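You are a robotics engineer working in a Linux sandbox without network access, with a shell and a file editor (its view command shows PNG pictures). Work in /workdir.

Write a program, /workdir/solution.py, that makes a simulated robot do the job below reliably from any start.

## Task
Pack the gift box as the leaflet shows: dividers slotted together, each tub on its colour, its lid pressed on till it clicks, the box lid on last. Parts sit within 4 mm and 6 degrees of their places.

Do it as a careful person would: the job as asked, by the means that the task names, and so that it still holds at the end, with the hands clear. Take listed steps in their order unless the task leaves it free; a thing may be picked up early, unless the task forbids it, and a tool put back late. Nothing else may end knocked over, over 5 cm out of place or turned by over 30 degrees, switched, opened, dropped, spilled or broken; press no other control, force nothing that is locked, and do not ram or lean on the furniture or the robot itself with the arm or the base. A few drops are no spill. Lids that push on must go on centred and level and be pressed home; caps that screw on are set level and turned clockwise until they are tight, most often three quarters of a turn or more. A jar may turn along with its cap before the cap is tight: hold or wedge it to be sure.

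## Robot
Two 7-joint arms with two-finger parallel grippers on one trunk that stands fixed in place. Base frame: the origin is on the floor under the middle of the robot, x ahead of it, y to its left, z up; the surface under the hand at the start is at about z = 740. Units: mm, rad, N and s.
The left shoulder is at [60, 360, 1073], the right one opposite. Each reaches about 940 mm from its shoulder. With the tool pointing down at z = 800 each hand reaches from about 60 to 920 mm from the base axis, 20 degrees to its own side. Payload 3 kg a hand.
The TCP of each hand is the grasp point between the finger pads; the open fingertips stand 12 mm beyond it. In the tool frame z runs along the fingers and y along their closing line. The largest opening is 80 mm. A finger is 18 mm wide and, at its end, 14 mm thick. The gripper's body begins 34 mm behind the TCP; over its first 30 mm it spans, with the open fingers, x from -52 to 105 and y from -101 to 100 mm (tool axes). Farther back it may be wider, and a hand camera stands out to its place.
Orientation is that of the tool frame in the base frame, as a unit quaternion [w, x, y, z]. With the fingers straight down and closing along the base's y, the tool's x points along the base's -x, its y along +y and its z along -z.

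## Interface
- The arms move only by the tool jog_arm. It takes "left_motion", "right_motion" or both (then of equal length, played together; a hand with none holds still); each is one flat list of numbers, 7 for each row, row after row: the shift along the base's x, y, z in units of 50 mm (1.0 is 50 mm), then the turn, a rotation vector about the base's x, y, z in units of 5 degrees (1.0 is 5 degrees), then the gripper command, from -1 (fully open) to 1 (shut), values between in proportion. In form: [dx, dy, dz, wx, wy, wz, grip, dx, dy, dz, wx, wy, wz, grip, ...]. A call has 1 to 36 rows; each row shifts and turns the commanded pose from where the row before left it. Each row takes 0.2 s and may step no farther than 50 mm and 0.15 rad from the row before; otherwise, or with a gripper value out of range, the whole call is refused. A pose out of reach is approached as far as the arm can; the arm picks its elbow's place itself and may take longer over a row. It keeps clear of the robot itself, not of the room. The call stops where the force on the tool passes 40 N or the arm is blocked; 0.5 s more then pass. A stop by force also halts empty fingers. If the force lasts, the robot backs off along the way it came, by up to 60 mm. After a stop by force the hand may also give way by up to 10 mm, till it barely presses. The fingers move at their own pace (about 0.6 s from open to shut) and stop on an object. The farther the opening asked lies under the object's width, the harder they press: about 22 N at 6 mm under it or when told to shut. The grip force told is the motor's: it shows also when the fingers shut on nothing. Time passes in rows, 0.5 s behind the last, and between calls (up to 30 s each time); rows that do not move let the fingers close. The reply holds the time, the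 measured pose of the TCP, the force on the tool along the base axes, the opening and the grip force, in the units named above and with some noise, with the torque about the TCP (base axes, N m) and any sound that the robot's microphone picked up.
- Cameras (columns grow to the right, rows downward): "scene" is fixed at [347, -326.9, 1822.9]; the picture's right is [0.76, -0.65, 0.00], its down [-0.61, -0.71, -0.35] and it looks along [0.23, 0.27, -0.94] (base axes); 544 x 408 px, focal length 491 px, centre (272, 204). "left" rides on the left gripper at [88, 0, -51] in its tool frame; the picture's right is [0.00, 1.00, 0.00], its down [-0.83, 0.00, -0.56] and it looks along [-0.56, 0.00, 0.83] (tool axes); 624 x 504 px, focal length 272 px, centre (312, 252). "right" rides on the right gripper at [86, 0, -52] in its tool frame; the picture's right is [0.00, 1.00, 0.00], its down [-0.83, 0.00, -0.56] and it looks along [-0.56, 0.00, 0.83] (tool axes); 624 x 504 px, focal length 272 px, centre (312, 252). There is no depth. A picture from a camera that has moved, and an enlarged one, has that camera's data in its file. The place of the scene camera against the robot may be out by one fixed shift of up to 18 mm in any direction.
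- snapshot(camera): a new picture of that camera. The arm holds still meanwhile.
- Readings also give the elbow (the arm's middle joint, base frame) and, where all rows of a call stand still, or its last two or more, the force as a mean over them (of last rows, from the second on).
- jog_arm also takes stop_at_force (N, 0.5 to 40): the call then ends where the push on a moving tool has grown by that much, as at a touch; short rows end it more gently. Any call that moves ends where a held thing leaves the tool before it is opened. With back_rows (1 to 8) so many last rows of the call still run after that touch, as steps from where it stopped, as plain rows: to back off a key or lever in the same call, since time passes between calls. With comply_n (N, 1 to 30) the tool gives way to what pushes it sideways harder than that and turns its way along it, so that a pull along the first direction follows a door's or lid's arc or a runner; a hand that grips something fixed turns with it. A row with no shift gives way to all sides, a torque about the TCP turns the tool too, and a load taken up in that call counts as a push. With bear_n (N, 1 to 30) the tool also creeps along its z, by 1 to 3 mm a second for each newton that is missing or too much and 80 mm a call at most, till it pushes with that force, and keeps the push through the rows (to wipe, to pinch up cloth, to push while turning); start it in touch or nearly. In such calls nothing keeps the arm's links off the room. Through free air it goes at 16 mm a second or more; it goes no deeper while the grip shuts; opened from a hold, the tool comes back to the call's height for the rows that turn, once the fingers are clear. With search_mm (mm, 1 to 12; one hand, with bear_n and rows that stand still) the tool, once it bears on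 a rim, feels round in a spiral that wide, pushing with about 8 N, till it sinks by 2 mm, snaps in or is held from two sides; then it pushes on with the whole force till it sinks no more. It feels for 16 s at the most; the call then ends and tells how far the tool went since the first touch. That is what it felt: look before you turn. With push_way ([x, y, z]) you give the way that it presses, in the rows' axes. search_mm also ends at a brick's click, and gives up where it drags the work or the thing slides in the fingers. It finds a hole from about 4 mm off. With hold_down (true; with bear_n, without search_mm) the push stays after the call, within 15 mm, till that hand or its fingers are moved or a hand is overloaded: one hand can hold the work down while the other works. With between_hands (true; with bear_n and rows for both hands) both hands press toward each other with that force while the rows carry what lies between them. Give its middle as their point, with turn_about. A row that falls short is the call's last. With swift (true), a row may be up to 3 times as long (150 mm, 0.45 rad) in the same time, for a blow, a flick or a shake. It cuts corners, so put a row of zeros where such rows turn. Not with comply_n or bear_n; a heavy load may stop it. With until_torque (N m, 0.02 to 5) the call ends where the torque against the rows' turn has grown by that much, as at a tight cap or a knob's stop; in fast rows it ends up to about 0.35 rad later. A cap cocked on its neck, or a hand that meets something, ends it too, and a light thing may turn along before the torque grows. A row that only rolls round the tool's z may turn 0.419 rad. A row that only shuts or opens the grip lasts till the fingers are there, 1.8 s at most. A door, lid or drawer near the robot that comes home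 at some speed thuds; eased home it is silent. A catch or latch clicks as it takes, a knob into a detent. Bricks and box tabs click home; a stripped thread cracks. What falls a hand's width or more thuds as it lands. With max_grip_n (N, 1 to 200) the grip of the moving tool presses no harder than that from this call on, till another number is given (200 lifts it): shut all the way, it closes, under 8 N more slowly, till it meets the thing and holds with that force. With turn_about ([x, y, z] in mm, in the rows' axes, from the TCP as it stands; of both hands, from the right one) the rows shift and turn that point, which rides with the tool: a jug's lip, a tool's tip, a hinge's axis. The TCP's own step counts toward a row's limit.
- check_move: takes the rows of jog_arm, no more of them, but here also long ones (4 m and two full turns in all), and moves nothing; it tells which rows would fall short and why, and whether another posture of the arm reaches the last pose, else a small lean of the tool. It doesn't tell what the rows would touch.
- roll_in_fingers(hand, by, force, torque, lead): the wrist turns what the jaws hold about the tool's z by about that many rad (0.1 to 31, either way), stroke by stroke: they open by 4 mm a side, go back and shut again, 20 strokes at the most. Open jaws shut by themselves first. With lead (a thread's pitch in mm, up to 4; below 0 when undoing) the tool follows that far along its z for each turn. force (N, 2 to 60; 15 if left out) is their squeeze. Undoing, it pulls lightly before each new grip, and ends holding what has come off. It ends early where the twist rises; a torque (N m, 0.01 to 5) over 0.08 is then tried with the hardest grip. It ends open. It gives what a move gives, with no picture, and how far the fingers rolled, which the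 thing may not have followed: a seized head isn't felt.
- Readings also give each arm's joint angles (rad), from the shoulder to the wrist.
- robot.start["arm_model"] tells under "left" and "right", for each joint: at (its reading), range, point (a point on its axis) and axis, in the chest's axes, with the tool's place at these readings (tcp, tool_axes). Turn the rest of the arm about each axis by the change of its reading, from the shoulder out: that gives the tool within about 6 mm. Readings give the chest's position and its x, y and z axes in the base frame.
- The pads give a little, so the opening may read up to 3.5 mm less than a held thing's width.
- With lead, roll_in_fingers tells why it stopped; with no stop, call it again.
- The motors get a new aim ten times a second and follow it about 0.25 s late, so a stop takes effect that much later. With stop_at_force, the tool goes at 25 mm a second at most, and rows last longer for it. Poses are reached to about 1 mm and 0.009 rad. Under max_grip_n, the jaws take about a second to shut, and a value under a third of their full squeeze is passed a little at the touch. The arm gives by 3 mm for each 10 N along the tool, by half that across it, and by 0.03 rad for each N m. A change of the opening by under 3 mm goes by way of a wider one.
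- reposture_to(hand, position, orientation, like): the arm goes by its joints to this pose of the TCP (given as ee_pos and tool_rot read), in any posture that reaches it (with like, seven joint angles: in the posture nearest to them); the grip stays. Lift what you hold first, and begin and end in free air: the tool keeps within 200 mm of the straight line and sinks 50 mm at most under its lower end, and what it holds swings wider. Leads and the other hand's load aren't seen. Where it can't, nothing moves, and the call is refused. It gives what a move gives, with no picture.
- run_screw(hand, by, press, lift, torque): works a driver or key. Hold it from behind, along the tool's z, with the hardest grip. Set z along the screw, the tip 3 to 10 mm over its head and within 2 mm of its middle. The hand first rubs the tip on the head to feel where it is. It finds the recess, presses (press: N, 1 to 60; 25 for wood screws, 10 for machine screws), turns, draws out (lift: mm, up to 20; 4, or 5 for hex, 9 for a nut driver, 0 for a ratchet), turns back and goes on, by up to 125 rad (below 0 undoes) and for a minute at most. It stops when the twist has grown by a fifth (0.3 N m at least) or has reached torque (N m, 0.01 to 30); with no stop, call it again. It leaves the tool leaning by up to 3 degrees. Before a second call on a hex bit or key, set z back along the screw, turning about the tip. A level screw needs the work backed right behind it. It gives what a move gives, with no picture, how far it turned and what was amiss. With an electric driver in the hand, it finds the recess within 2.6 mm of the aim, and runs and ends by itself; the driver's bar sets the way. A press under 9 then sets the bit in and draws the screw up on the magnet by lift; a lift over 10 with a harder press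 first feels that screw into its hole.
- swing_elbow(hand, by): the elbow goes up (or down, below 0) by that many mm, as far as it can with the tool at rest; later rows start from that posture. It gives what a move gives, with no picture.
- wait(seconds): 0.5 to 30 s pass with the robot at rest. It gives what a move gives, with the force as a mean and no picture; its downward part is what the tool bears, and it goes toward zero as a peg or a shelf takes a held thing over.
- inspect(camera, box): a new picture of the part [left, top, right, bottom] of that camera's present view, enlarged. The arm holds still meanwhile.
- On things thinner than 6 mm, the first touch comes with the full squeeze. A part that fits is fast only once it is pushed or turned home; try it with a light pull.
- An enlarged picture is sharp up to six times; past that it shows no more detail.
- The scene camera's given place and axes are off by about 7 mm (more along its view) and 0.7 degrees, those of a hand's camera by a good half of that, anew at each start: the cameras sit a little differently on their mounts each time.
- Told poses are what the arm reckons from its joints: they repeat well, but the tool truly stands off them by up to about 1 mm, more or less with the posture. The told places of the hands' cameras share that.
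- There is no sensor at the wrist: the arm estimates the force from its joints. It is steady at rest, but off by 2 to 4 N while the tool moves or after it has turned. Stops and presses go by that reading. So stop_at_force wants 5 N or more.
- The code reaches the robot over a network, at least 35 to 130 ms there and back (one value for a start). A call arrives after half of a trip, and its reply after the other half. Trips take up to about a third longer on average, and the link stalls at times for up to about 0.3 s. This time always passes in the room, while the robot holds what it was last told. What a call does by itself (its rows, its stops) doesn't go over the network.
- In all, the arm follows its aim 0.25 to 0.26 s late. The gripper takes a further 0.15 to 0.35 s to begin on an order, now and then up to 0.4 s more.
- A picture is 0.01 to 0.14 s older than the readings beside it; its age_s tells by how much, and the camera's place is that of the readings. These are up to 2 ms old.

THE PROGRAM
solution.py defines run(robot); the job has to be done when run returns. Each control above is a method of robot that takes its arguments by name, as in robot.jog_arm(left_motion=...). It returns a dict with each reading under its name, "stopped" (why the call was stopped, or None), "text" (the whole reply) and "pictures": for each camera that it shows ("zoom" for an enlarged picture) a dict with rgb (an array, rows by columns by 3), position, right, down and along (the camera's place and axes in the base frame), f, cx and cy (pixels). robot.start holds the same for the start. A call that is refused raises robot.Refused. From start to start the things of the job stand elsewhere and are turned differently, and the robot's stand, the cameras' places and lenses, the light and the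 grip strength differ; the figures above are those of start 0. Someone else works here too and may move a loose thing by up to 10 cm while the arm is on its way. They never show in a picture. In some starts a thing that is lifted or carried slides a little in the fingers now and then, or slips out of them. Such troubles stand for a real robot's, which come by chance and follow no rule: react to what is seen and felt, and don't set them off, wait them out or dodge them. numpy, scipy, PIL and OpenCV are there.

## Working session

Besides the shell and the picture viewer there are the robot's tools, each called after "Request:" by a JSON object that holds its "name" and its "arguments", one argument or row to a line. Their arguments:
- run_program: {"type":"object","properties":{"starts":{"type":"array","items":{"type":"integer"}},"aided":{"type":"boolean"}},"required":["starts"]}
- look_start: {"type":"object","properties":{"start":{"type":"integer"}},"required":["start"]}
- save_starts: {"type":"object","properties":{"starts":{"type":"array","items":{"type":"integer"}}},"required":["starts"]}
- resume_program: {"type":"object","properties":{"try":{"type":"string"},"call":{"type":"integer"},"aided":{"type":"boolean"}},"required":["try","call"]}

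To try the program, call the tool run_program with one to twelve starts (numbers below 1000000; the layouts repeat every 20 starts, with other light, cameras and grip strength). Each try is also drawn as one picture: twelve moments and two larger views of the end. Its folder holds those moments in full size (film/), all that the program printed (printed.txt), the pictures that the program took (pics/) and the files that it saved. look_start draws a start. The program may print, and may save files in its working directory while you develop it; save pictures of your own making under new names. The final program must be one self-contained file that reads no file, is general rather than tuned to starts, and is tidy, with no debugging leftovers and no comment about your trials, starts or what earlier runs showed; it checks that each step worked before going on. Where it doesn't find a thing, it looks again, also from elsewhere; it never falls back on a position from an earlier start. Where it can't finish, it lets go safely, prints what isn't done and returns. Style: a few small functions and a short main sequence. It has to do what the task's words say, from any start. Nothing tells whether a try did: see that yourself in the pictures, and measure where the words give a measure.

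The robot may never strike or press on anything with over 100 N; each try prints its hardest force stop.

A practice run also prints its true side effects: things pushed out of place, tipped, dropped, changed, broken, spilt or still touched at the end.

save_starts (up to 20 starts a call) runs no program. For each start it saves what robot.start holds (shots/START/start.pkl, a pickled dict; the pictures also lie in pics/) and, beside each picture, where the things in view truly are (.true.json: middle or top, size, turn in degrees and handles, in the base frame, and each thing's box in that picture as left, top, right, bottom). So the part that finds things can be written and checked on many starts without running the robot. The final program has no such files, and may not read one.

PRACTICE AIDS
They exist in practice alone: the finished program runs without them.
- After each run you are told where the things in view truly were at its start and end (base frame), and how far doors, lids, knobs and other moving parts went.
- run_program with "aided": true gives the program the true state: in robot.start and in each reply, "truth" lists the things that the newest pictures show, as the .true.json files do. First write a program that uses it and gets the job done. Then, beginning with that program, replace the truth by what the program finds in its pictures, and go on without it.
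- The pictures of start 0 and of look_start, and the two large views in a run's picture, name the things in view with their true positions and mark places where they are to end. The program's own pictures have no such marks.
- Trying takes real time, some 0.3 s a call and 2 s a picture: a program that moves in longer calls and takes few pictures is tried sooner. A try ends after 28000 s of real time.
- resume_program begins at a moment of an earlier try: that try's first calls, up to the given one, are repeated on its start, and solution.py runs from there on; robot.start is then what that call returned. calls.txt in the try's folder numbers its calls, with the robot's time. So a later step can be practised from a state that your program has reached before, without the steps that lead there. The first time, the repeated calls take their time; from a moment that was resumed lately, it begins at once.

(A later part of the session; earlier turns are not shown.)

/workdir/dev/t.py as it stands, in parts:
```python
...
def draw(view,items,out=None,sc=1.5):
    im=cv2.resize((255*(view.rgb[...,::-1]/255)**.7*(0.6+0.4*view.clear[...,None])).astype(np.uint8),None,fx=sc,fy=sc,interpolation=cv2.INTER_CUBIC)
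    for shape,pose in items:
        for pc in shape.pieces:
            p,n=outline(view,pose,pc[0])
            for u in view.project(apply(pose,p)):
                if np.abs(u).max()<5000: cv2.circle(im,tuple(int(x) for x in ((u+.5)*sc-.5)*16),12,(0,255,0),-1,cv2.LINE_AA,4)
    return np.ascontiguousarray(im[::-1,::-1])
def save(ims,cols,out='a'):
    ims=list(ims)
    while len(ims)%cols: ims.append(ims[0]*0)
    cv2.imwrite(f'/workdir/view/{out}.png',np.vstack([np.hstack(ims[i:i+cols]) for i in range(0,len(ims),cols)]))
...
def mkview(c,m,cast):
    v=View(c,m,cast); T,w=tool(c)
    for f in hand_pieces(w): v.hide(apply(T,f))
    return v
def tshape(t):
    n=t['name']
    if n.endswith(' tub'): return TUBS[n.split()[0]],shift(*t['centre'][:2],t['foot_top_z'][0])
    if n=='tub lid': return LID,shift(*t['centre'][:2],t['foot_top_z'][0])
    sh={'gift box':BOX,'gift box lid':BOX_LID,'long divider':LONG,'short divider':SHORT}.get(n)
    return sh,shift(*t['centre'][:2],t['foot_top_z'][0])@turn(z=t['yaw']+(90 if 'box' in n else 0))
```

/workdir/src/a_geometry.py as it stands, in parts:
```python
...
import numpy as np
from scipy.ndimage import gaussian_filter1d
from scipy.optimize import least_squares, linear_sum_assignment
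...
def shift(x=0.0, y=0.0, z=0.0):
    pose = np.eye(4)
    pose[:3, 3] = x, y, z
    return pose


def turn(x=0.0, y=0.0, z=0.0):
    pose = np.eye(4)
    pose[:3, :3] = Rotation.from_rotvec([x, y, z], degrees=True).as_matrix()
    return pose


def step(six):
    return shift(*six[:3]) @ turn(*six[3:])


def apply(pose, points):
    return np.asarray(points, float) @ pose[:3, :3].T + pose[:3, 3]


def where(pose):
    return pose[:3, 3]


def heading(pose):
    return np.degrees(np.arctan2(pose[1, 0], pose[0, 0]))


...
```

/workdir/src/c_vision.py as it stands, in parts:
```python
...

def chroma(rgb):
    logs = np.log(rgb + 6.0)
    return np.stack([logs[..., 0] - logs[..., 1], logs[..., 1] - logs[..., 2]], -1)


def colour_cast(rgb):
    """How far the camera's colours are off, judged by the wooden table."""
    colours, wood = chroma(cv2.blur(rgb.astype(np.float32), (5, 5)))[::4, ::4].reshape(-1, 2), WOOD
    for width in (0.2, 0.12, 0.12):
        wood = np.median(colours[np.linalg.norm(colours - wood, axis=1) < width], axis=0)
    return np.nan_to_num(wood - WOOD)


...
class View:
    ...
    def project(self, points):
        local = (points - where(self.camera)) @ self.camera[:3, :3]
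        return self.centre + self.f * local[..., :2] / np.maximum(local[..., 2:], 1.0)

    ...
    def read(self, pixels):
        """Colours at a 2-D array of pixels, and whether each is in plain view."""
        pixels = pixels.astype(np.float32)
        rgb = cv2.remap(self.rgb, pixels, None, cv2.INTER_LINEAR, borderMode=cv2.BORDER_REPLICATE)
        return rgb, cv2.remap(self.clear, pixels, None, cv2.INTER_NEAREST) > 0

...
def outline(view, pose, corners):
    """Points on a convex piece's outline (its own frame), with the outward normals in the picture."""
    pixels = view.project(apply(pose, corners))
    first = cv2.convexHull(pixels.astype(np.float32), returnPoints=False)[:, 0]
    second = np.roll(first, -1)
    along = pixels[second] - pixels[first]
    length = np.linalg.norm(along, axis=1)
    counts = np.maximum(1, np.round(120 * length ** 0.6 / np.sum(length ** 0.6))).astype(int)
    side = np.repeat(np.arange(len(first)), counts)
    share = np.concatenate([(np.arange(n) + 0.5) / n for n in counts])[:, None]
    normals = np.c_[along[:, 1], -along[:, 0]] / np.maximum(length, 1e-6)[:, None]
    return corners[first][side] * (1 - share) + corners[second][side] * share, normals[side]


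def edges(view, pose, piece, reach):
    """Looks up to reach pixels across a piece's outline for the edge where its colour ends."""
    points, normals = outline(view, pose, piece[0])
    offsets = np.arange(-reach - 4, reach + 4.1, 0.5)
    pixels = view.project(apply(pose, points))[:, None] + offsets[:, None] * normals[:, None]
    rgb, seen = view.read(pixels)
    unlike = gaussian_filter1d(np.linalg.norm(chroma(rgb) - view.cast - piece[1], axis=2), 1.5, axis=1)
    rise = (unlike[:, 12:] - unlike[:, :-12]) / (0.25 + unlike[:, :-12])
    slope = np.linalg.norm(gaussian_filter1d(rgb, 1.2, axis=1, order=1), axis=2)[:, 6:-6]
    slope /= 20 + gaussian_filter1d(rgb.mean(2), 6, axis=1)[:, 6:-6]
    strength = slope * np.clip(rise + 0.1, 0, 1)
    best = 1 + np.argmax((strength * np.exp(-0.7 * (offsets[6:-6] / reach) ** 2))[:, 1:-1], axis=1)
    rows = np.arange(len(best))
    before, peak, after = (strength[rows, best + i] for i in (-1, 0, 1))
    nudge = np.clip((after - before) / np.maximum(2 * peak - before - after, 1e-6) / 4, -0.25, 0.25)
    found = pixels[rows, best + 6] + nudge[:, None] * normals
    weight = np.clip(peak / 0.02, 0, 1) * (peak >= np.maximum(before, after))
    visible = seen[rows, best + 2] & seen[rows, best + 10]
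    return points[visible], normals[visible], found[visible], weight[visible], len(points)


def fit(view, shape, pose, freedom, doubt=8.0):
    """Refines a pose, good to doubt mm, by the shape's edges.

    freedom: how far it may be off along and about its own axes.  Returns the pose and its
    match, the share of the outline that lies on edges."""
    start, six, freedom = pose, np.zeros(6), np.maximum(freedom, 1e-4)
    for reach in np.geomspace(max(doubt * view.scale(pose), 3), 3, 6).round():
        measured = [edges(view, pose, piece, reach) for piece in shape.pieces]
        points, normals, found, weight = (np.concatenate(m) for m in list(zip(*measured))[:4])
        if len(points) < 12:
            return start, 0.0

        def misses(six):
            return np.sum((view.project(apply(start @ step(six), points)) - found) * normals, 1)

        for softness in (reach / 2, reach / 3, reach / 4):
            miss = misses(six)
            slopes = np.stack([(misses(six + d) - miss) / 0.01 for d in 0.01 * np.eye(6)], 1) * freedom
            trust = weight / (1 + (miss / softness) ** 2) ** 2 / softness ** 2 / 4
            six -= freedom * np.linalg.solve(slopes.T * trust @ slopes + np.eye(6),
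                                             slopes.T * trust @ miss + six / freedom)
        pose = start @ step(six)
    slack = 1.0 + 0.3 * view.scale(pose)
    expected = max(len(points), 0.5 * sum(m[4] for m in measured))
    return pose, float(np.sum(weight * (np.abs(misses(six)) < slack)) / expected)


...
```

View /workdir/view/a.png

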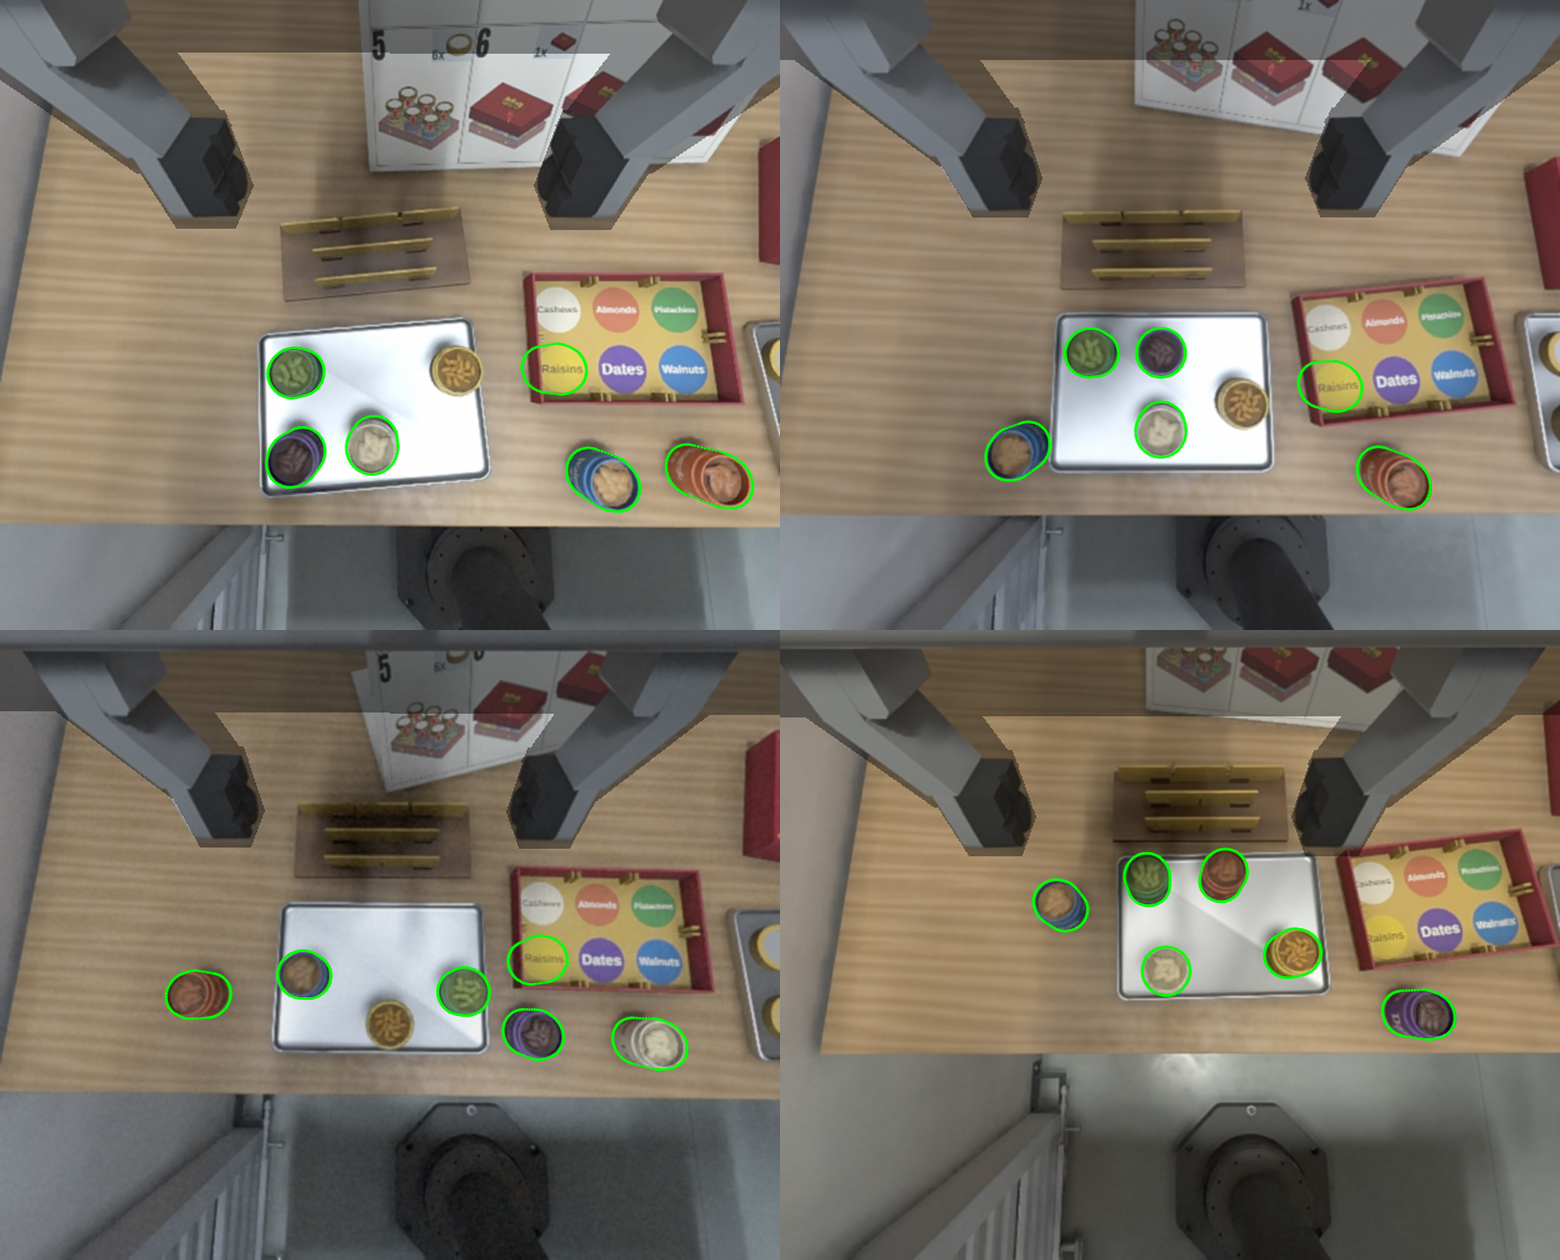

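```bash
cd /workdir && df -h . | tail -1 && cat > src/b_parts.py <<'E'
# ---------------------------------------------------------------- the parts

# Colours are (log red/green, log green/blue), which shade hardly changes.
WOOD, RED, GOLD, STEEL = (0.22, 0.32), (0.90, 0.0), (0.24, 0.68), (0.0, 0.0)
TUB_COLOURS = {"pistachio": (-0.43, 0.52), "walnut": (-0.38, -0.33), "almond": (0.62, 0.37),
               "date": (0.28, -0.50), "cashew": (0.06, 0.14), "raisin": (0.18, 0.98)}
FLOOR = 4.0                 # height of the box floor, and of the trays' floors
CELLS = [(x, y) for y in (-68.0, 0.0, 68.0) for x in (34.0, -34.0)]


def ring(radius, z, x=0.0, y=0.0):
    angles = np.linspace(0, 2 * np.pi, 48, endpoint=False)
    return np.c_[x + radius * np.cos(angles), y + radius * np.sin(angles), np.full(48, z)]


def block(x, y, z):
    return np.array([(a, b, c) for a in x for b in y for c in z], float)


@dataclass(frozen=True, eq=False)
class Shape:
    """A thing as convex pieces (corner points, colour); its origin is under its middle."""
    name: str
    pieces: tuple

    @property
    def points(self):
        return self.pieces[0][0]

    @property
    def height(self):
        return self.points[:, 2].max()


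def tub_shape(name):
    return Shape(name + " tub", ((np.vstack([ring(26, 0.5), ring(26, 33.5), ring(23.5, 42)]), TUB_COLOURS[name]),))


def divider_shape(name, length):
    return Shape(name + " divider", ((block((-length / 2, length / 2), (-1, 1), (0, 26)), GOLD),))


BOX = Shape("box", ((block((-71, 71), (-105, 105), (FLOOR, 30)), RED),))
BOX_LID = Shape("box lid", ((block((-76, 76), (-110, 110), (0, 38)), RED),))
LONG, SHORT = divider_shape("long", 202), divider_shape("short", 134)
TUBS = {name: tub_shape(name) for name in TUB_COLOURS}
LID = Shape("tub lid", ((np.vstack([ring(27, 0), ring(27, 10.3), ring(26, 11.3)]), GOLD),
                        (ring(20.5, 11.3), STEEL)))
TRAY = Shape("tray", ((np.vstack([ring(14, z, x, y) for x in (-73.5, 73.5) for y in (-108.5, 108.5)
                                  for z in (2, 12)]), STEEL),))


E
python - <<'E'
s=open('/workdir/src/c_vision.py').read()
a=s.index('def fit(')
s=s[:a]+'''def fit(views, shape, pose, freedom, doubt=8.0):
    """Refines a pose, good to doubt mm, by the shape's edges in these views.

    freedom: how far it may be off along and about its own axes.  Returns the pose and its
    match, the share of the outline that lies on edges."""
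    start, six, freedom = pose, np.zeros(6), np.maximum(freedom, 1e-4)
    scale = max(view.scale(pose) for view in views)
    for reach in np.geomspace(max(doubt * scale, 3), 3, 6).round():
        measured = [(view, *edges(view, pose, piece, reach)) for view in views for piece in shape.pieces]
        weight = np.concatenate([m[4] for m in measured])
        if len(weight) < 12:
            return start, 0.0

        def misses(six):
            moved = start @ step(six)
            return np.concatenate([np.sum((view.project(apply(moved, points)) - found) * normals, 1)
                                   for view, points, normals, found, _ in measured])

        slopes = np.stack([(misses(six + d) - misses(six)) / 0.01 for d in 0.01 * np.eye(6)], 1) * freedom
        for softness in (reach / 2, reach / 3, reach / 4):
            miss = misses(six)
            trust = weight / (1 + (miss / softness) ** 2) ** 2 / softness ** 2 / 4
            six -= freedom * np.linalg.solve(slopes.T * trust @ slopes + np.eye(6),
                                             slopes.T * trust @ miss + six / freedom)
        pose = start @ step(six)
    expected = max(len(weight), 0.4 * OUTLINE_POINTS * len(measured))
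    return pose, float(np.sum(weight * (np.abs(misses(six)) < 1.0 + 0.3 * scale)) / expected)


def stencil(shape, yaw, cell):
    """The edges of the shape's top, seen from above, as complex numbers of twice their direction."""
    half = int(np.linalg.norm(shape.points[:, :2], axis=1).max() / cell) + 4
    marks = np.zeros((2 * half + 1,) * 2, np.complex64)
    for corners, _ in shape.pieces:
        top = apply(turn(z=yaw), corners[corners[:, 2] > corners[:, 2].max() - 0.5]) / cell + half
        top = cv2.convexHull(top[:, :2].astype(np.float32))[:, 0]
        for a, b in zip(top, np.roll(top, -1, 0)):
            along = complex(*(b - a))
            places = np.linspace(a, b, int(2 * abs(along)) + 1, endpoint=False).round().astype(int)
            np.add.at(marks, tuple(places.T), -along ** 2 / abs(along) / len(places))
    return marks / np.abs(marks).sum()


def candidates(view, shape, level, region, yaws, count):
    """The poses within a region (x0, x1, y0, y1) where the edges are most like the shape's top."""
    cell = 2.0
    border = int(np.linalg.norm(shape.points[:, :2], axis=1).max() / cell) + 4
    xs, ys = (np.arange(low - cell * border, high + cell * border, cell) for low, high in (region[:2], region[2:]))
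    grid = np.stack(np.meshgrid(xs, ys, [level + shape.height], indexing="ij"), -1)[:, :, 0]
    rgb, seen = view.read(view.project(grid))
    slope_x, slope_y = np.gradient(cv2.GaussianBlur(np.log(rgb + 10), (0, 0), 0.6), axis=(0, 1))
    slope = slope_x + 1j * slope_y
    field = np.sum(slope ** 2, 2) / (np.sum(np.abs(slope) ** 2, 2) + 0.005) * binary_erosion(seen, iterations=2)
    scores = []
    for yaw in yaws:
        marks = stencil(shape, yaw, cell)
        scores.append(sum(cv2.filter2D(np.float32(part(field)), -1, np.float32(part(marks))) for part in (np.real, np.imag)))
    scores = np.array(scores)[:, border:-border, border:-border]
    best, found = scores.max(0), []
    for _ in range(count):
        i, j = np.unravel_index(best.argmax(), best.shape)
        if best[i, j] < 0.12:
            break
        found.append(shift(xs[i + border], ys[j + border], level) @ turn(z=yaws[scores[:, i, j].argmax()]))
        cv2.circle(best, (int(j), int(i)), 6, -1.0, -1)
    return found


def colour_of(view, shape, pose):
    """The colour just inside the shape's outline."""
    points, normals = outline(view, pose, shape.points)
    inwards = np.array([1.5, 2.5])[:, None, None] * max(view.scale(pose), 1.0) * normals
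    rgb, seen = view.read(view.project(apply(pose, points)) - inwards)
    return np.median(chroma(rgb[seen]), axis=0) - view.cast if seen.any() else np.array(WOOD)
'''
s=s.replace("np.round(120 * length","np.round(OUTLINE_POINTS * length").replace(", weight[visible], len(points)",", weight[visible]")
s=s.replace("def chroma(rgb):","OUTLINE_POINTS = 120\n\n\ndef chroma(rgb):").replace("seeing\n\n\n","seeing\n\n")
open('/workdir/src/c_vision.py','w').write(s)
s=open('/workdir/src/a_geometry.py').read()
s=s.replace("import gaussian_filter1d","import binary_erosion, gaussian_filter1d")
open('/workdir/src/a_geometry.py','w').write(s)
E
cat > dev/t6.py <<'E'
LOAD='abc'; exec(open('/workdir/dev/t.py').read())
P=pickle.load(open('dev/data.pkl','rb')); M=pickle.load(open('dev/mounts.pkl','rb'))
ims=[]
for s in range(4):
  cast=colour_cast(P[f'sl_{s}']['rgb'])
  for k in ['sl','cashew']:
    c=P[f'{k}_{s}']; v=mkview(c,M[s,'left'],cast); items=[]
    T={t['name']:where(tshape(t)[1]) for t in P[f'sl_{s}']['truth']+c['truth']}
    t0=time.time()
    cs=candidates(v,TUBS['date'],742,(280,850,-280,620),[0],24); out=[]
    for i,p0 in enumerate(cs):
        col=colour_of(v,TUBS['date'],p0); n=min(TUB_COLOURS,key=lambda n:np.linalg.norm(col-TUB_COLOURS[n]))
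        sh=TUBS[n]
        p,m=fit([v],sh,p0,[6,6,2,0,0,0],5)
        near=min(T,key=lambda q:np.linalg.norm((T[q]-where(p))[:2])); d=where(p)-T[near]
        good=np.linalg.norm(d[:2])<6 and near.endswith(' tub')
        if m>.5 or good: print(s,k,i,n,round(m,2),colour_of(v,sh,p),'TRUE' if good else '-',near,d.round(1)); items.append((sh,p))
    print(round(time.time()-t0,2),len(cs))
    ims.append(draw(v,items,sc=.75))
save(ims,4)
E
python dev/t6.py
```

```text
/dev/vda        252G  2.0G   80G   3% /
0 sl 4 walnut 0.76 [-0.19 -0.22] TRUE walnut tub [ 0.2 -1.3  1.1]
0 sl 6 almond 0.64 [0.62 0.4 ] TRUE almond tub [ 0.3 -1.2  2.4]
0 sl 7 cashew 0.86 [0.05 0.13] TRUE cashew tub [ 0.1 -0.5 -2. ]
0 sl 8 cashew 0.14 [-0.23  0.26] TRUE pistachio tub [ 1.2  3.7 -1.8]
0 sl 10 cashew 0.3 [ 0.09 -0.03] TRUE date tub [ 3.  -4.3 -2. ]
0 sl 11 raisin 0.52 [0.17 0.83] - gift box [-33.8  85.6   2.1]
0 sl 13 date 0.77 [ 0.11 -0.35] TRUE date tub [-0.4  1.  -2.6]
0.45 24
0 cashew 0 cashew 0.57 [0.07 0.16] TRUE cashew tub [ 1.  -0.5 -1.5]
0 cashew 1 date 0.93 [ 0.22 -0.53] TRUE date tub [-0.2  0.6  0.9]
0 cashew 2 raisin 0.95 [0.17 0.92] TRUE raisin tub [ 1.2 -0.6  1.4]
0 cashew 3 pistachio 0.87 [-0.47  0.56] TRUE pistachio tub [1.4 0.  0.1]
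0.47 24
1 sl 0 date 0.99 [ 0.09 -0.31] TRUE date tub [ 0.6 -0.  -1.7]
1 sl 5 walnut 0.88 [-0.2  -0.28] TRUE walnut tub [ 0.5 -0.7  1.6]
1 sl 6 pistachio 0.92 [-0.34  0.44] TRUE pistachio tub [ 0.6  0.3 -2.3]
1 sl 7 cashew 0.22 [0.11 0.36] TRUE raisin tub [ 4.1 -0.9 -2. ]
1 sl 8 cashew 0.86 [0.04 0.1 ] TRUE cashew tub [ 0.4 -0.1 -1.9]
1 sl 9 almond 0.59 [0.53 0.31] TRUE almond tub [2.6 2.4 1.5]
0.43 24
1 cashew 0 cashew 0.47 [0.07 0.15] TRUE cashew tub [ 0.8 -0.2 -2. ]
1 cashew 1 raisin 0.91 [0.18 0.87] TRUE raisin tub [ 0.1 -1.1  0.7]
1 cashew 2 pistachio 0.73 [-0.48  0.59] TRUE pistachio tub [ 0.8  0.9 -0.5]
1 cashew 5 date 0.72 [ 0.26 -0.62] TRUE date tub [ 2.1 -0.5 -1.9]
1 cashew 7 almond 0.6 [0.59 0.44] TRUE almond tub [-0.   1.8  1.6]
0.46 24
2 sl 0 cashew 0.17 [0.16 0.47] TRUE raisin tub [ 5.6 -1.  -1.9]
2 sl 5 cashew 0.25 [-0.02 -0.02] TRUE walnut tub [-0.4 -4.5 -2. ]
2 sl 6 cashew 0.04 [-0.13  0.19] TRUE pistachio tub [-0.7  5.9 -2.1]
2 sl 7 date 0.8 [ 0.22 -0.4 ] TRUE date tub [ 0.2 -0.5  1. ]
2 sl 8 almond 0.57 [0.56 0.38] TRUE almond tub [ 2.1 -2.   1.9]
2 sl 9 cashew 0.62 [0.09 0.17] TRUE cashew tub [ 0.2 -2.3  2.3]
0.43 24
2 cashew 2 cashew 0.8 [0.08 0.15] TRUE cashew tub [-0.3  1.   1.2]
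2 cashew 5 date 0.74 [ 0.29 -0.61] TRUE date tub [-0.4  1.2  0.1]
0.46 24
3 sl 3 walnut 0.85 [-0.13 -0.22] TRUE walnut tub [0.4 0.2 1.9]
3 sl 4 cashew 0.5 [0.1  0.14] - gift box [12.6 93.4  2. ]
3 sl 5 date 0.64 [ 0.33 -0.42] TRUE date tub [ 0.5 -1.5  1.4]
3 sl 6 cashew 0.7 [0.04 0.11] TRUE cashew tub [ 0.8  0.4 -1.6]
3 sl 7 raisin 0.84 [0.18 0.74] TRUE raisin tub [ 1.  -2.1 -2.1]
3 sl 9 almond 0.92 [0.5  0.24] TRUE almond tub [ 1.4 -0.5 -2.7]
3 sl 10 cashew 0.13 [-0.13  0.34] TRUE pistachio tub [-5.2 -2.7 -2. ]
3 sl 18 almond 0.85 [0.52 0.24] TRUE almond tub [ 2.7 -0.8 -2.8]
3 sl 20 raisin 0.81 [0.17 0.75] TRUE raisin tub [ 1.  -2.4 -2.2]
0.44 24
3 cashew 0 cashew 0.54 [0.08 0.17] TRUE cashew tub [ 1.3  0.5 -1.5]
3 cashew 1 almond 0.71 [0.62 0.38] TRUE almond tub [ 4.5 -3.2 -2.5]
3 cashew 4 date 0.72 [ 0.37 -0.48] TRUE date tub [ 0.1 -2.   0.9]
3 cashew 17 raisin 0.89 [0.17 0.89] TRUE raisin tub [ 1.2 -2.7  0.2]
3 cashew 18 walnut 0.72 [-0.36 -0.34] TRUE walnut tub [0.3 1.3 1.5]
3 cashew 20 pistachio 0.8 [-0.42  0.56] TRUE pistachio tub [ 3.5 -0.4 -2. ]
0.47 24
```

```bash
cd /workdir && cat > dev/t7.py <<'E'
LOAD='abc'; exec(open('/workdir/dev/t.py').read())
P=pickle.load(open('dev/data.pkl','rb')); M=pickle.load(open('dev/mounts.pkl','rb'))
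ims=[]
jobs={'sl':[(TRAY,740,(300,800,50,550),np.arange(-30,31,4),3),(BOX,740,(400,800,-250,200),np.arange(-30,31,3),2),(LONG,748,(550,900,50,450),np.arange(60,121,3),5),(SHORT,748,(550,900,50,450),np.arange(60,121,3),5)],
 'sr':[(TRAY,740,(300,800,-550,-50),np.arange(-30,31,4),3),(BOX_LID,740,(500,950,-600,-100),np.arange(-30,31,3),2),(LID,744,(300,800,-750,0),[0],12)],
 'rack':[(LONG,748,(550,900,50,450),np.arange(60,121,3),5),(SHORT,748,(550,900,50,450),np.arange(60,121,3),5)],
 'blid':[(BOX_LID,740,(500,950,-600,-100),np.arange(-30,31,3),2)],'lid':[(LID,744,(300,800,-750,0),[0],8)]}
for s in range(int(sys.argv[1]),int(sys.argv[2])):
  for k,js in jobs.items():
    c=P[f'{k}_{s}']; h=c['hand']; cast=colour_cast(P[f's{h[0]}_{s}']['rgb']); v=mkview(c,M[s,h],cast); items=[]
    T=[tshape(t) for t in P[f's{h[0]}_{s}']['truth']+c['truth']]
    for sh,lev,reg,yaws,n in js:
      t0=time.time(); o=[]
      for i,p0 in enumerate(candidates(v,sh,lev,reg,yaws,n)):
        p,m=fit([v],sh,p0,[6,6,.5,0,0,3*(len(yaws)>1)],5)
        ds=[np.r_[(where(p)-where(q))[:2],(heading(p)-heading(q)+90)%180-90] for a,q in T if a is sh]
        d=min(ds,key=lambda d:np.linalg.norm(d[:2])) if ds else np.full(3,99)
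        if m>.4: items.append((sh,p)); o.append(f'{i}:{m:.2f} {d.round(1) if np.linalg.norm(d[:2])<20 else ""} {colour_of(v,sh,p)}')
      print(s,k,sh.name,' | '.join(o),round(time.time()-t0,1))
    if k in('sl','sr','rack'): ims.append(draw(v,items,sc=.85))
save(ims,3)
E
python dev/t7.py 1 4
```

```text
1 sl tray 0:0.62  [-0.01  0.01] | 1:0.61  [-0.01  0.  ] 0.4
1 sl box 0:0.72 [1.7 0.1 0.1] [0.83 0.01] 0.3
1 sl long divider 3:0.42  [0.21 0.31] | 4:0.44  [0.21 0.31] 0.3
1 sl short divider 0:0.41  [0.21 0.31] | 1:0.40  [0.21 0.31] | 3:0.40  [0.21 0.31] | 4:0.40  [0.21 0.31] 0.2
1 sr tray 0:0.78  [-0.    0.01] | 2:0.47  [0.03 0.06] 0.4
1 sr box lid 0:0.46  [-0.01  0.01] | 1:0.64 [1.4 0.7 0.2] [0.91 0.03] 0.3
1 sr tub lid 0:0.86 [ 0.8 -0.1 -0. ] [0.14 0.31] | 1:0.93 [ 0.8 -0.1 -0. ] [0.14 0.31] | 2:0.86 [ 0.7 -0.1  0. ] [0.15 0.36] | 3:0.91  [0.11 0.24] | 4:0.86 [ 0.7  0.8 -0. ] [0.13 0.26] | 5:0.91 [ 0.6  1.1 -0. ] [0.09 0.18] | 10:0.84 [ 0.6  1.  -0. ] [0.12 0.26] 0.3
1 rack long divider 1:0.53 [-2.1 -0.4 -0.3] [0.26 0.69] 0.3
1 rack short divider 0:0.47  [0.21 0.33] | 1:0.73 [-0.2 -0.1 -0.4] [0.26 0.65] | 3:0.47  [0.21 0.32] | 4:0.51 [-0.1 14.1 -0.3] [0.26 0.57] 0.2
1 blid box lid 0:0.85 [ 1.1 -0.3  0.1] [ 0.88 -0.02] 0.4
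1 lid tub lid 0:0.60 [-0.3 -0.6  0. ] [0.23 0.69] | 1:0.77 [-0.4 -0.2 -0. ] [0.22 0.65] | 2:0.76 [-0.6  0.7  0. ] [0.18 0.48] 0.3
2 sl tray 0:0.57  [-0.01 -0.01] | 2:0.43  [0.01 0.01] 0.4
2 sl box 0:0.71 [-0.3 -1.6 -0.2] [0.87 0.03] | 1:0.46 [-0.1  9.7 -0.3] [0.67 0.08] 0.3
2 sl long divider 0:0.42  [-0.02 -0.01] | 1:0.41  [-0.02 -0.01] | 2:0.41  [-0.01 -0.01] 0.3
2 sl short divider 0:0.43  [0.22 0.32] | 1:0.41  [0.22 0.32] | 2:0.83 [ 2.9 -1.4 -0.1] [0.24 0.63] | 3:0.46  [0.21 0.31] | 4:0.41  [-0.02 -0.01] 0.2
2 sr tray 0:0.84  [0. 0.] | 2:0.40  [0.05 0.05] 0.4
2 sr box lid 0:0.54  [0.02 0.03] 0.3
2 sr tub lid 0:0.88 [ 0.3 -0.4 -0. ] [0.14 0.31] | 1:0.92 [-0.2 -0.3  0. ] [0.14 0.3 ] | 2:0.86 [-0.5 -0.4 -0. ] [0.14 0.33] | 3:0.92  [0.12 0.25] | 4:0.89 [-0.5  0.3  0. ] [0.13 0.25] | 5:0.90 [-0.2  0.1  0. ] [0.11 0.2 ] 0.3
2 rack long divider  0.3
2 rack short divider 0:0.67 [ 0.5 -0.2 -0.1] [0.26 0.57] | 2:0.72 [ 0.   0.5 -0. ] [0.27 0.66] | 4:0.47 [  0.7 -14.7   0. ] [0.28 0.55] 0.2
2 blid box lid 0:0.67 [-0.1 -1.  -0.1] [ 0.82 -0.02] 0.4
2 lid tub lid 0:0.77 [-0.8 -0.5 -0. ] [0.22 0.57] | 1:0.50 [-0.2 -1.   0. ] [0.23 0.67] | 2:0.55 [-1.5  0.3 -0. ] [0.16 0.35] | 7:0.71 [-0.4  0.3  0. ] [0.22 0.68] 0.3
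3 sl tray 0:0.70  [0.   0.01] | 2:0.40  [0.01 0.03] 0.4
3 sl box 0:0.68 [-0.7 -0.4  0. ] [0.83 0.07] | 1:0.41 [-2.7 15.1  0.2] [0.65 0.1 ] 0.3
3 sl long divider 0:0.68  [0.22 0.31] | 1:0.62 [-0.9  0.1  0.2] [0.27 0.69] | 2:0.71  [0.22 0.31] | 4:0.62  [0.21 0.31] 0.3
3 sl short divider 0:0.82 [ 3.3 -0.4 -0.4] [0.24 0.63] | 1:0.80 [ 2.6 -0.4 -0.1] [0.25 0.67] | 2:0.64  [0.21 0.3 ] | 3:0.63  [0.21 0.3 ] | 4:0.65  [0.21 0.3 ] 0.2
3 sr tray 0:0.85  [0.01 0.01] 0.4
3 sr box lid 0:0.51  [-0.03 -0.03] | 1:0.83 [0.7 0.  0.3] [0.89 0.06] 0.4
3 sr tub lid 0:0.93 [-0.2  0.   0. ] [0.14 0.34] | 1:0.91 [-0.4  0.   0. ] [0.14 0.36] | 2:0.85  [0.21 0.59] | 3:0.89 [ 0.4 -0.   0. ] [0.18 0.42] | 4:0.96 [-0.1 -0.2  0. ] [0.14 0.32] | 5:0.90 [-0.2 -0.1 -0. ] [0.12 0.3 ] | 6:0.42  [ 0.35 -0.51] 0.3
3 rack long divider 0:0.43  [0.24 0.32] | 1:0.42  [0.24 0.32] | 2:0.50 [-1.2  0.  -0. ] [0.27 0.67] 0.3
3 rack short divider 1:0.72 [1.1 0.1 0.1] [0.28 0.57] | 3:0.43  [0.22 0.32] | 4:0.46 [ 1.3 13.5  0.1] [0.28 0.52] 0.2
3 blid box lid 0:0.78 [ 0.3 -0.5  0.6] [ 0.81 -0.03] 0.3
3 lid tub lid 0:0.72 [-0.   0.3  0. ] [0.21 0.56] | 1:0.53 [ 0.1 -0.2  0. ] [0.23 0.68] | 2:0.75 [-0.5  0.1  0. ] [0.16 0.38] 0.3
```

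View /workdir/view/a.png

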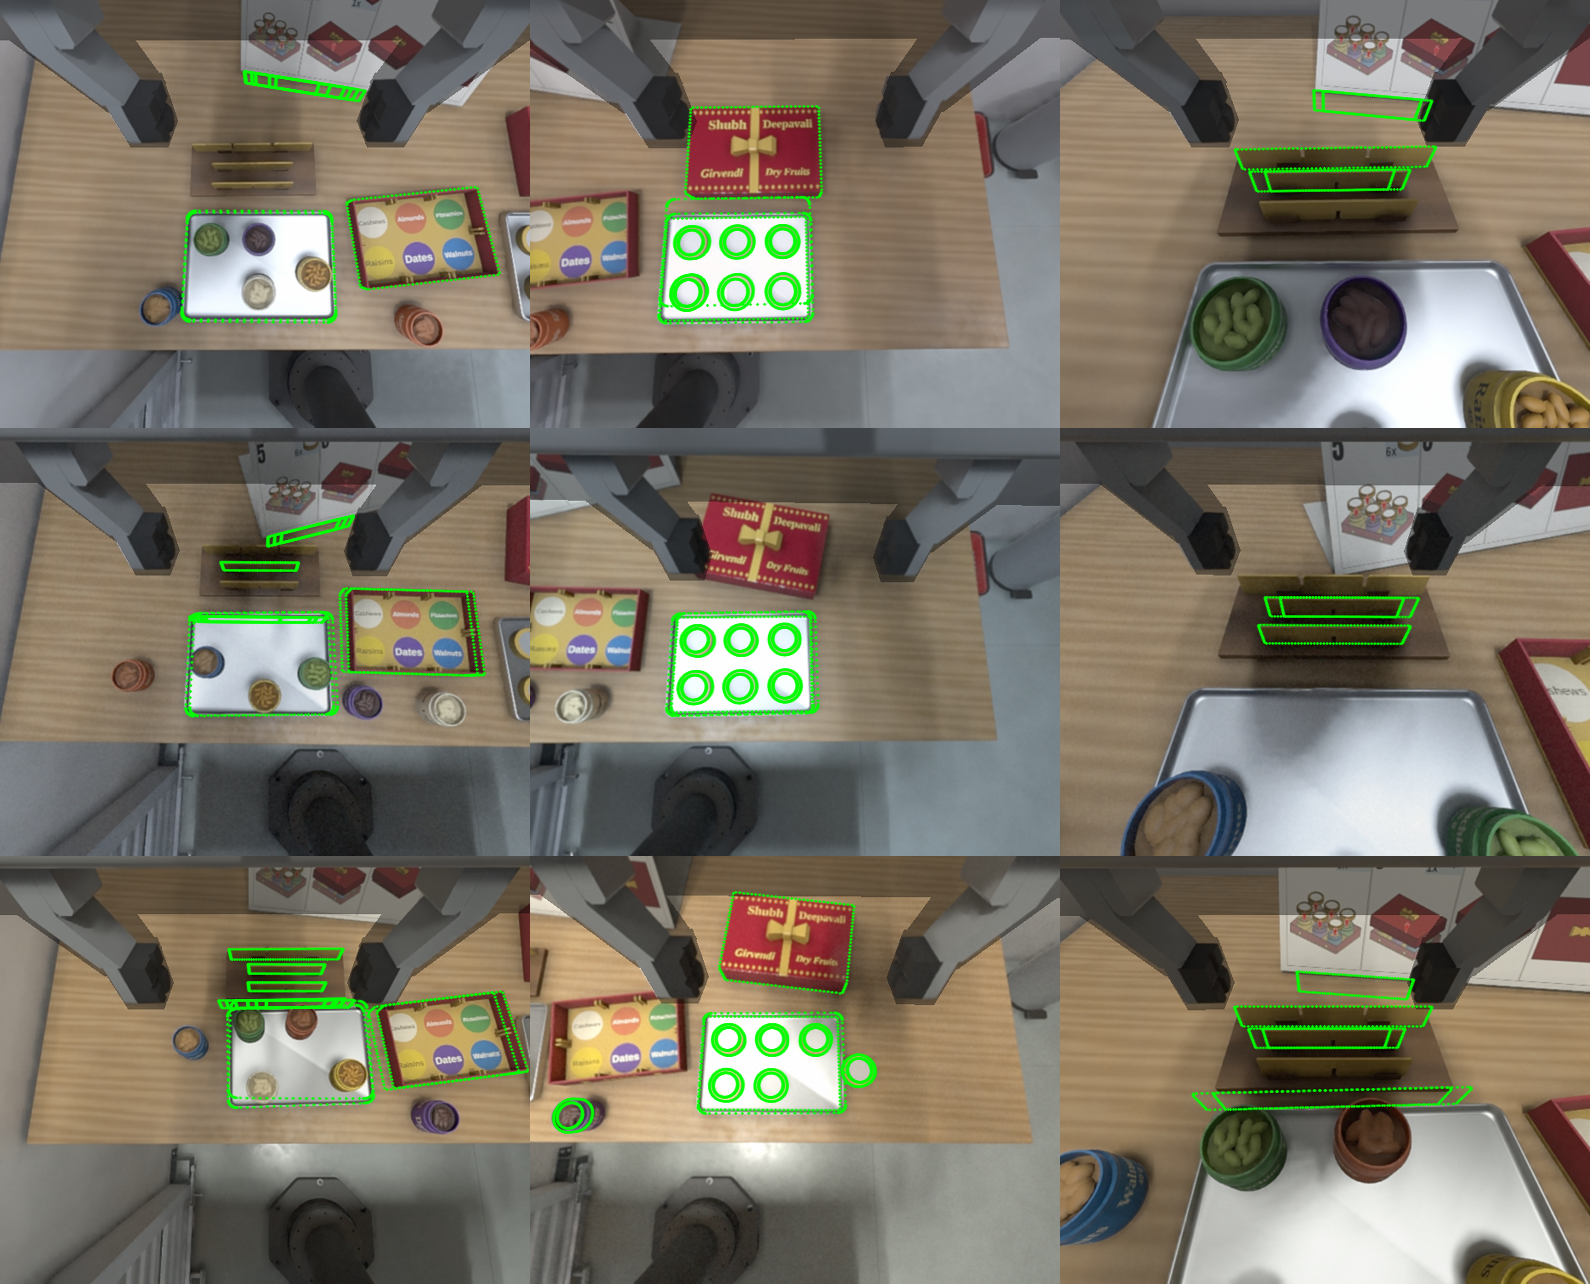

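```bash
cd /workdir && cat > dev/t8.py <<'E'
LOAD='abc'; exec(open('/workdir/dev/t.py').read())
P=pickle.load(open('dev/data.pkl','rb')); M=pickle.load(open('dev/mounts.pkl','rb'))
def crop(v,sh,p,sc=3,R=85):
    im=draw(v,[(sh,p)],sc=sc); u=v.project(apply(p,[0,0,sh.height/2])); x,y=int((624-u[0])*sc),int((504-u[1])*sc)
    im=cv2.copyMakeBorder(im,*[R*sc]*4,0); return im[y:y+2*R*sc,x:x+2*R*sc]
ims=[]
for k,names in [('lid_1',['tub lid']),('cashew_1',['cashew tub','raisin tub','date tub'])]:
    c=P[k]; h=c['hand'];s=1; cast=colour_cast(P[f's{h[0]}_{s}']['rgb']); v=mkview(c,M[s,h],cast)
    for t in c['truth']:
        if t['name'] in names:
            sh,p0=tshape(t); p,m=fit([v],sh,p0,[3,3,3,0,0,0],3)
            if m>.3: print(t['name'],m,where(p)-where(p0)); ims.append(crop(v,sh,p))
save(ims[:6],3)
E
python dev/t8.py
```

```text
tub lid 0.7831858407079646 [-1.29 -1.17  1.8 ]
tub lid 0.7434864672717593 [-1.66 -0.11  2.54]
tub lid 0.45973483837099877 [ 0.71 -1.3  -1.61]
tub lid 0.7364016736401674 [-0.22 -0.15  1.55]
tub lid 0.71875 [-0.35  0.98 -0.85]
cashew tub 0.47399853965518346 [-0.29  0.19  0.11]
raisin tub 0.9416666666666667 [-0.11 -0.55  1.21]
date tub 0.7 [0.09 0.17 0.84]Traceback (most recent call last):
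  File "/workdir/dev/t8.py", line 13, in <module>
    save(ims[:6],3)
    ~~~~^^^^^^^^^^^
  File "<string>", line 15, in save
    return _nx.concatenate(arrs, 1, dtype=dtype, casting=casting)
           ~~~~~~~~~~~~~~~^^^^^^^^^^^^^^^^^^^^^^^^^^^^^^^^^^^^^^^
ValueError: all the input array dimensions except for the concatenation axis must match exactly, but along dimension 0, the array at index 0 has size 510 and the array at index 2 has size 460
```

View /workdir/view/a.png

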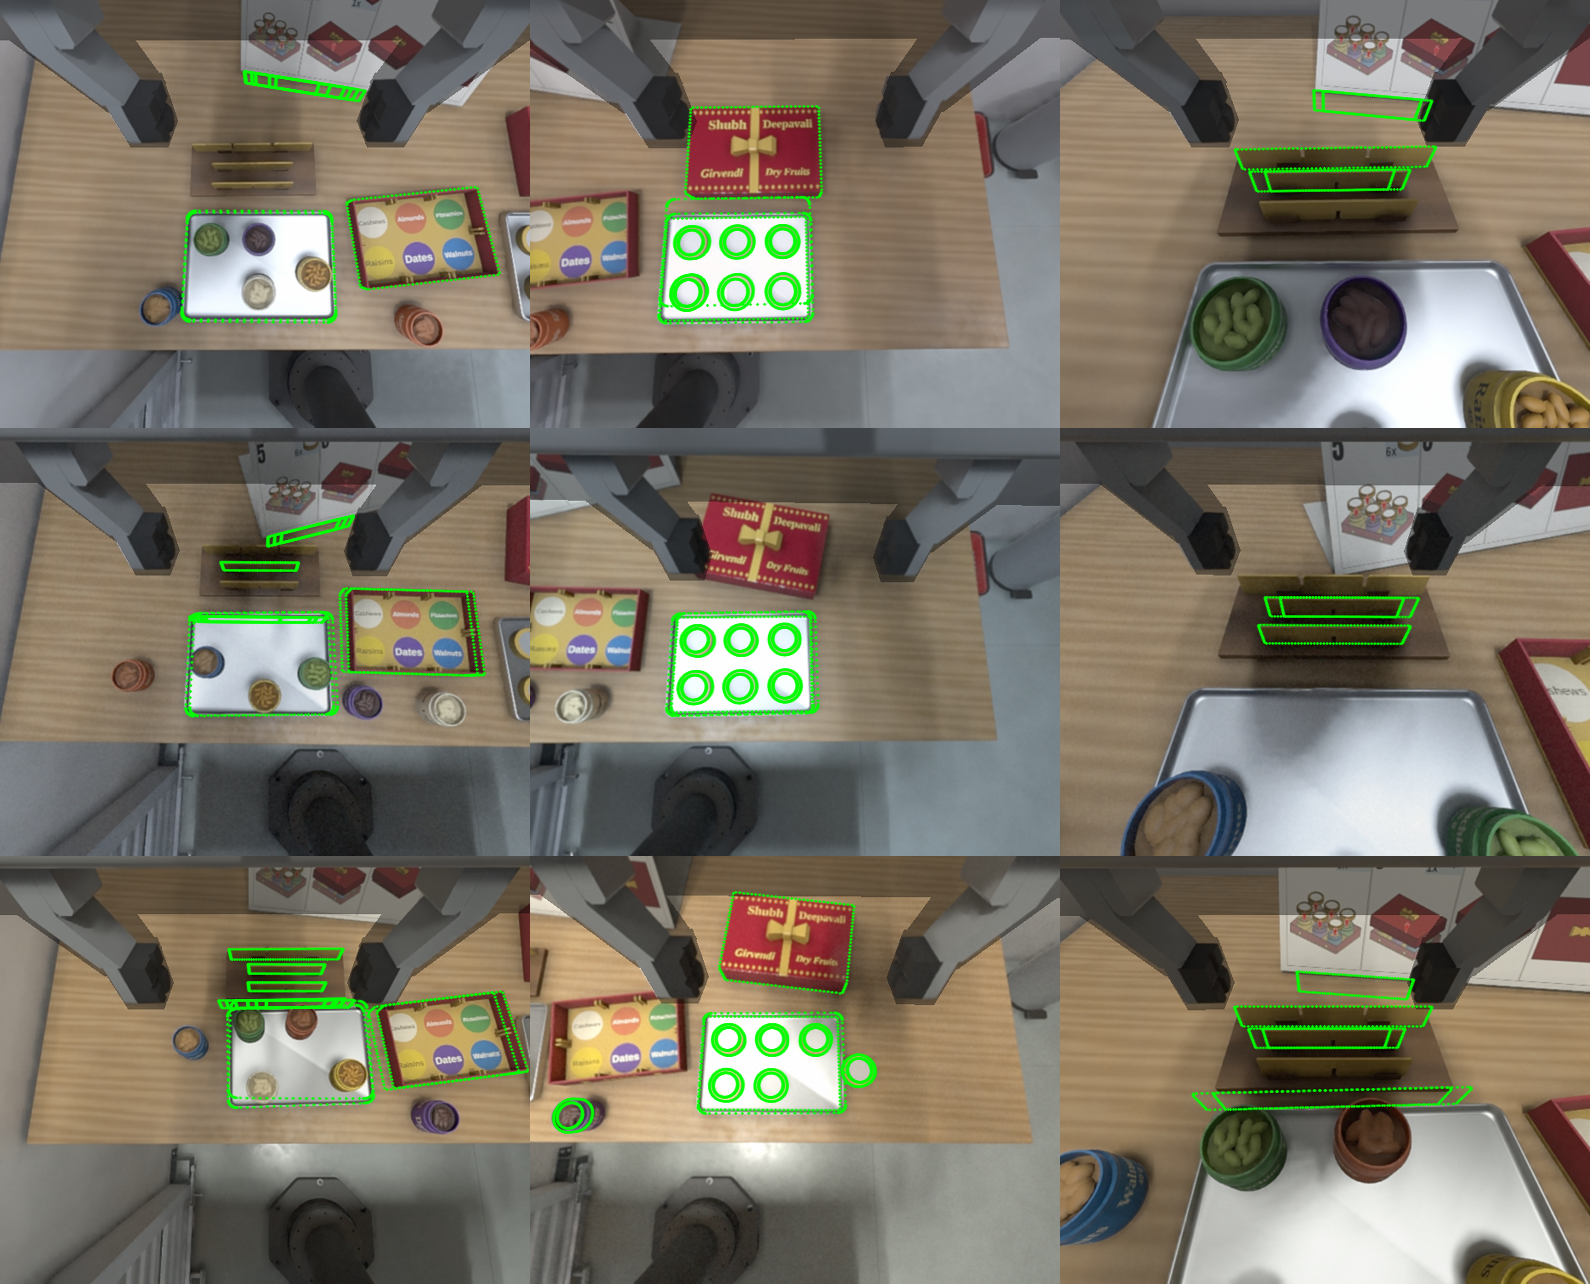

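```bash
cd /workdir && cat >> dev/t.py <<'E'
def crop(v,sh,p,sc=3,R=85,items=None):
    im=draw(v,items or [(sh,p)],sc=sc); u=v.project(apply(p,[0,0,sh.height/2])); x,y=(624-u[0])*sc,(504-u[1])*sc
    return cv2.getRectSubPix(im,(int(2*R*sc),int(2*R*sc)),(float(x),float(y)))
E
sed -i '/^def crop/,+2d' dev/t8.py && rm view/a.png && python dev/t8.py >/dev/null
```

```text
(no output)
```

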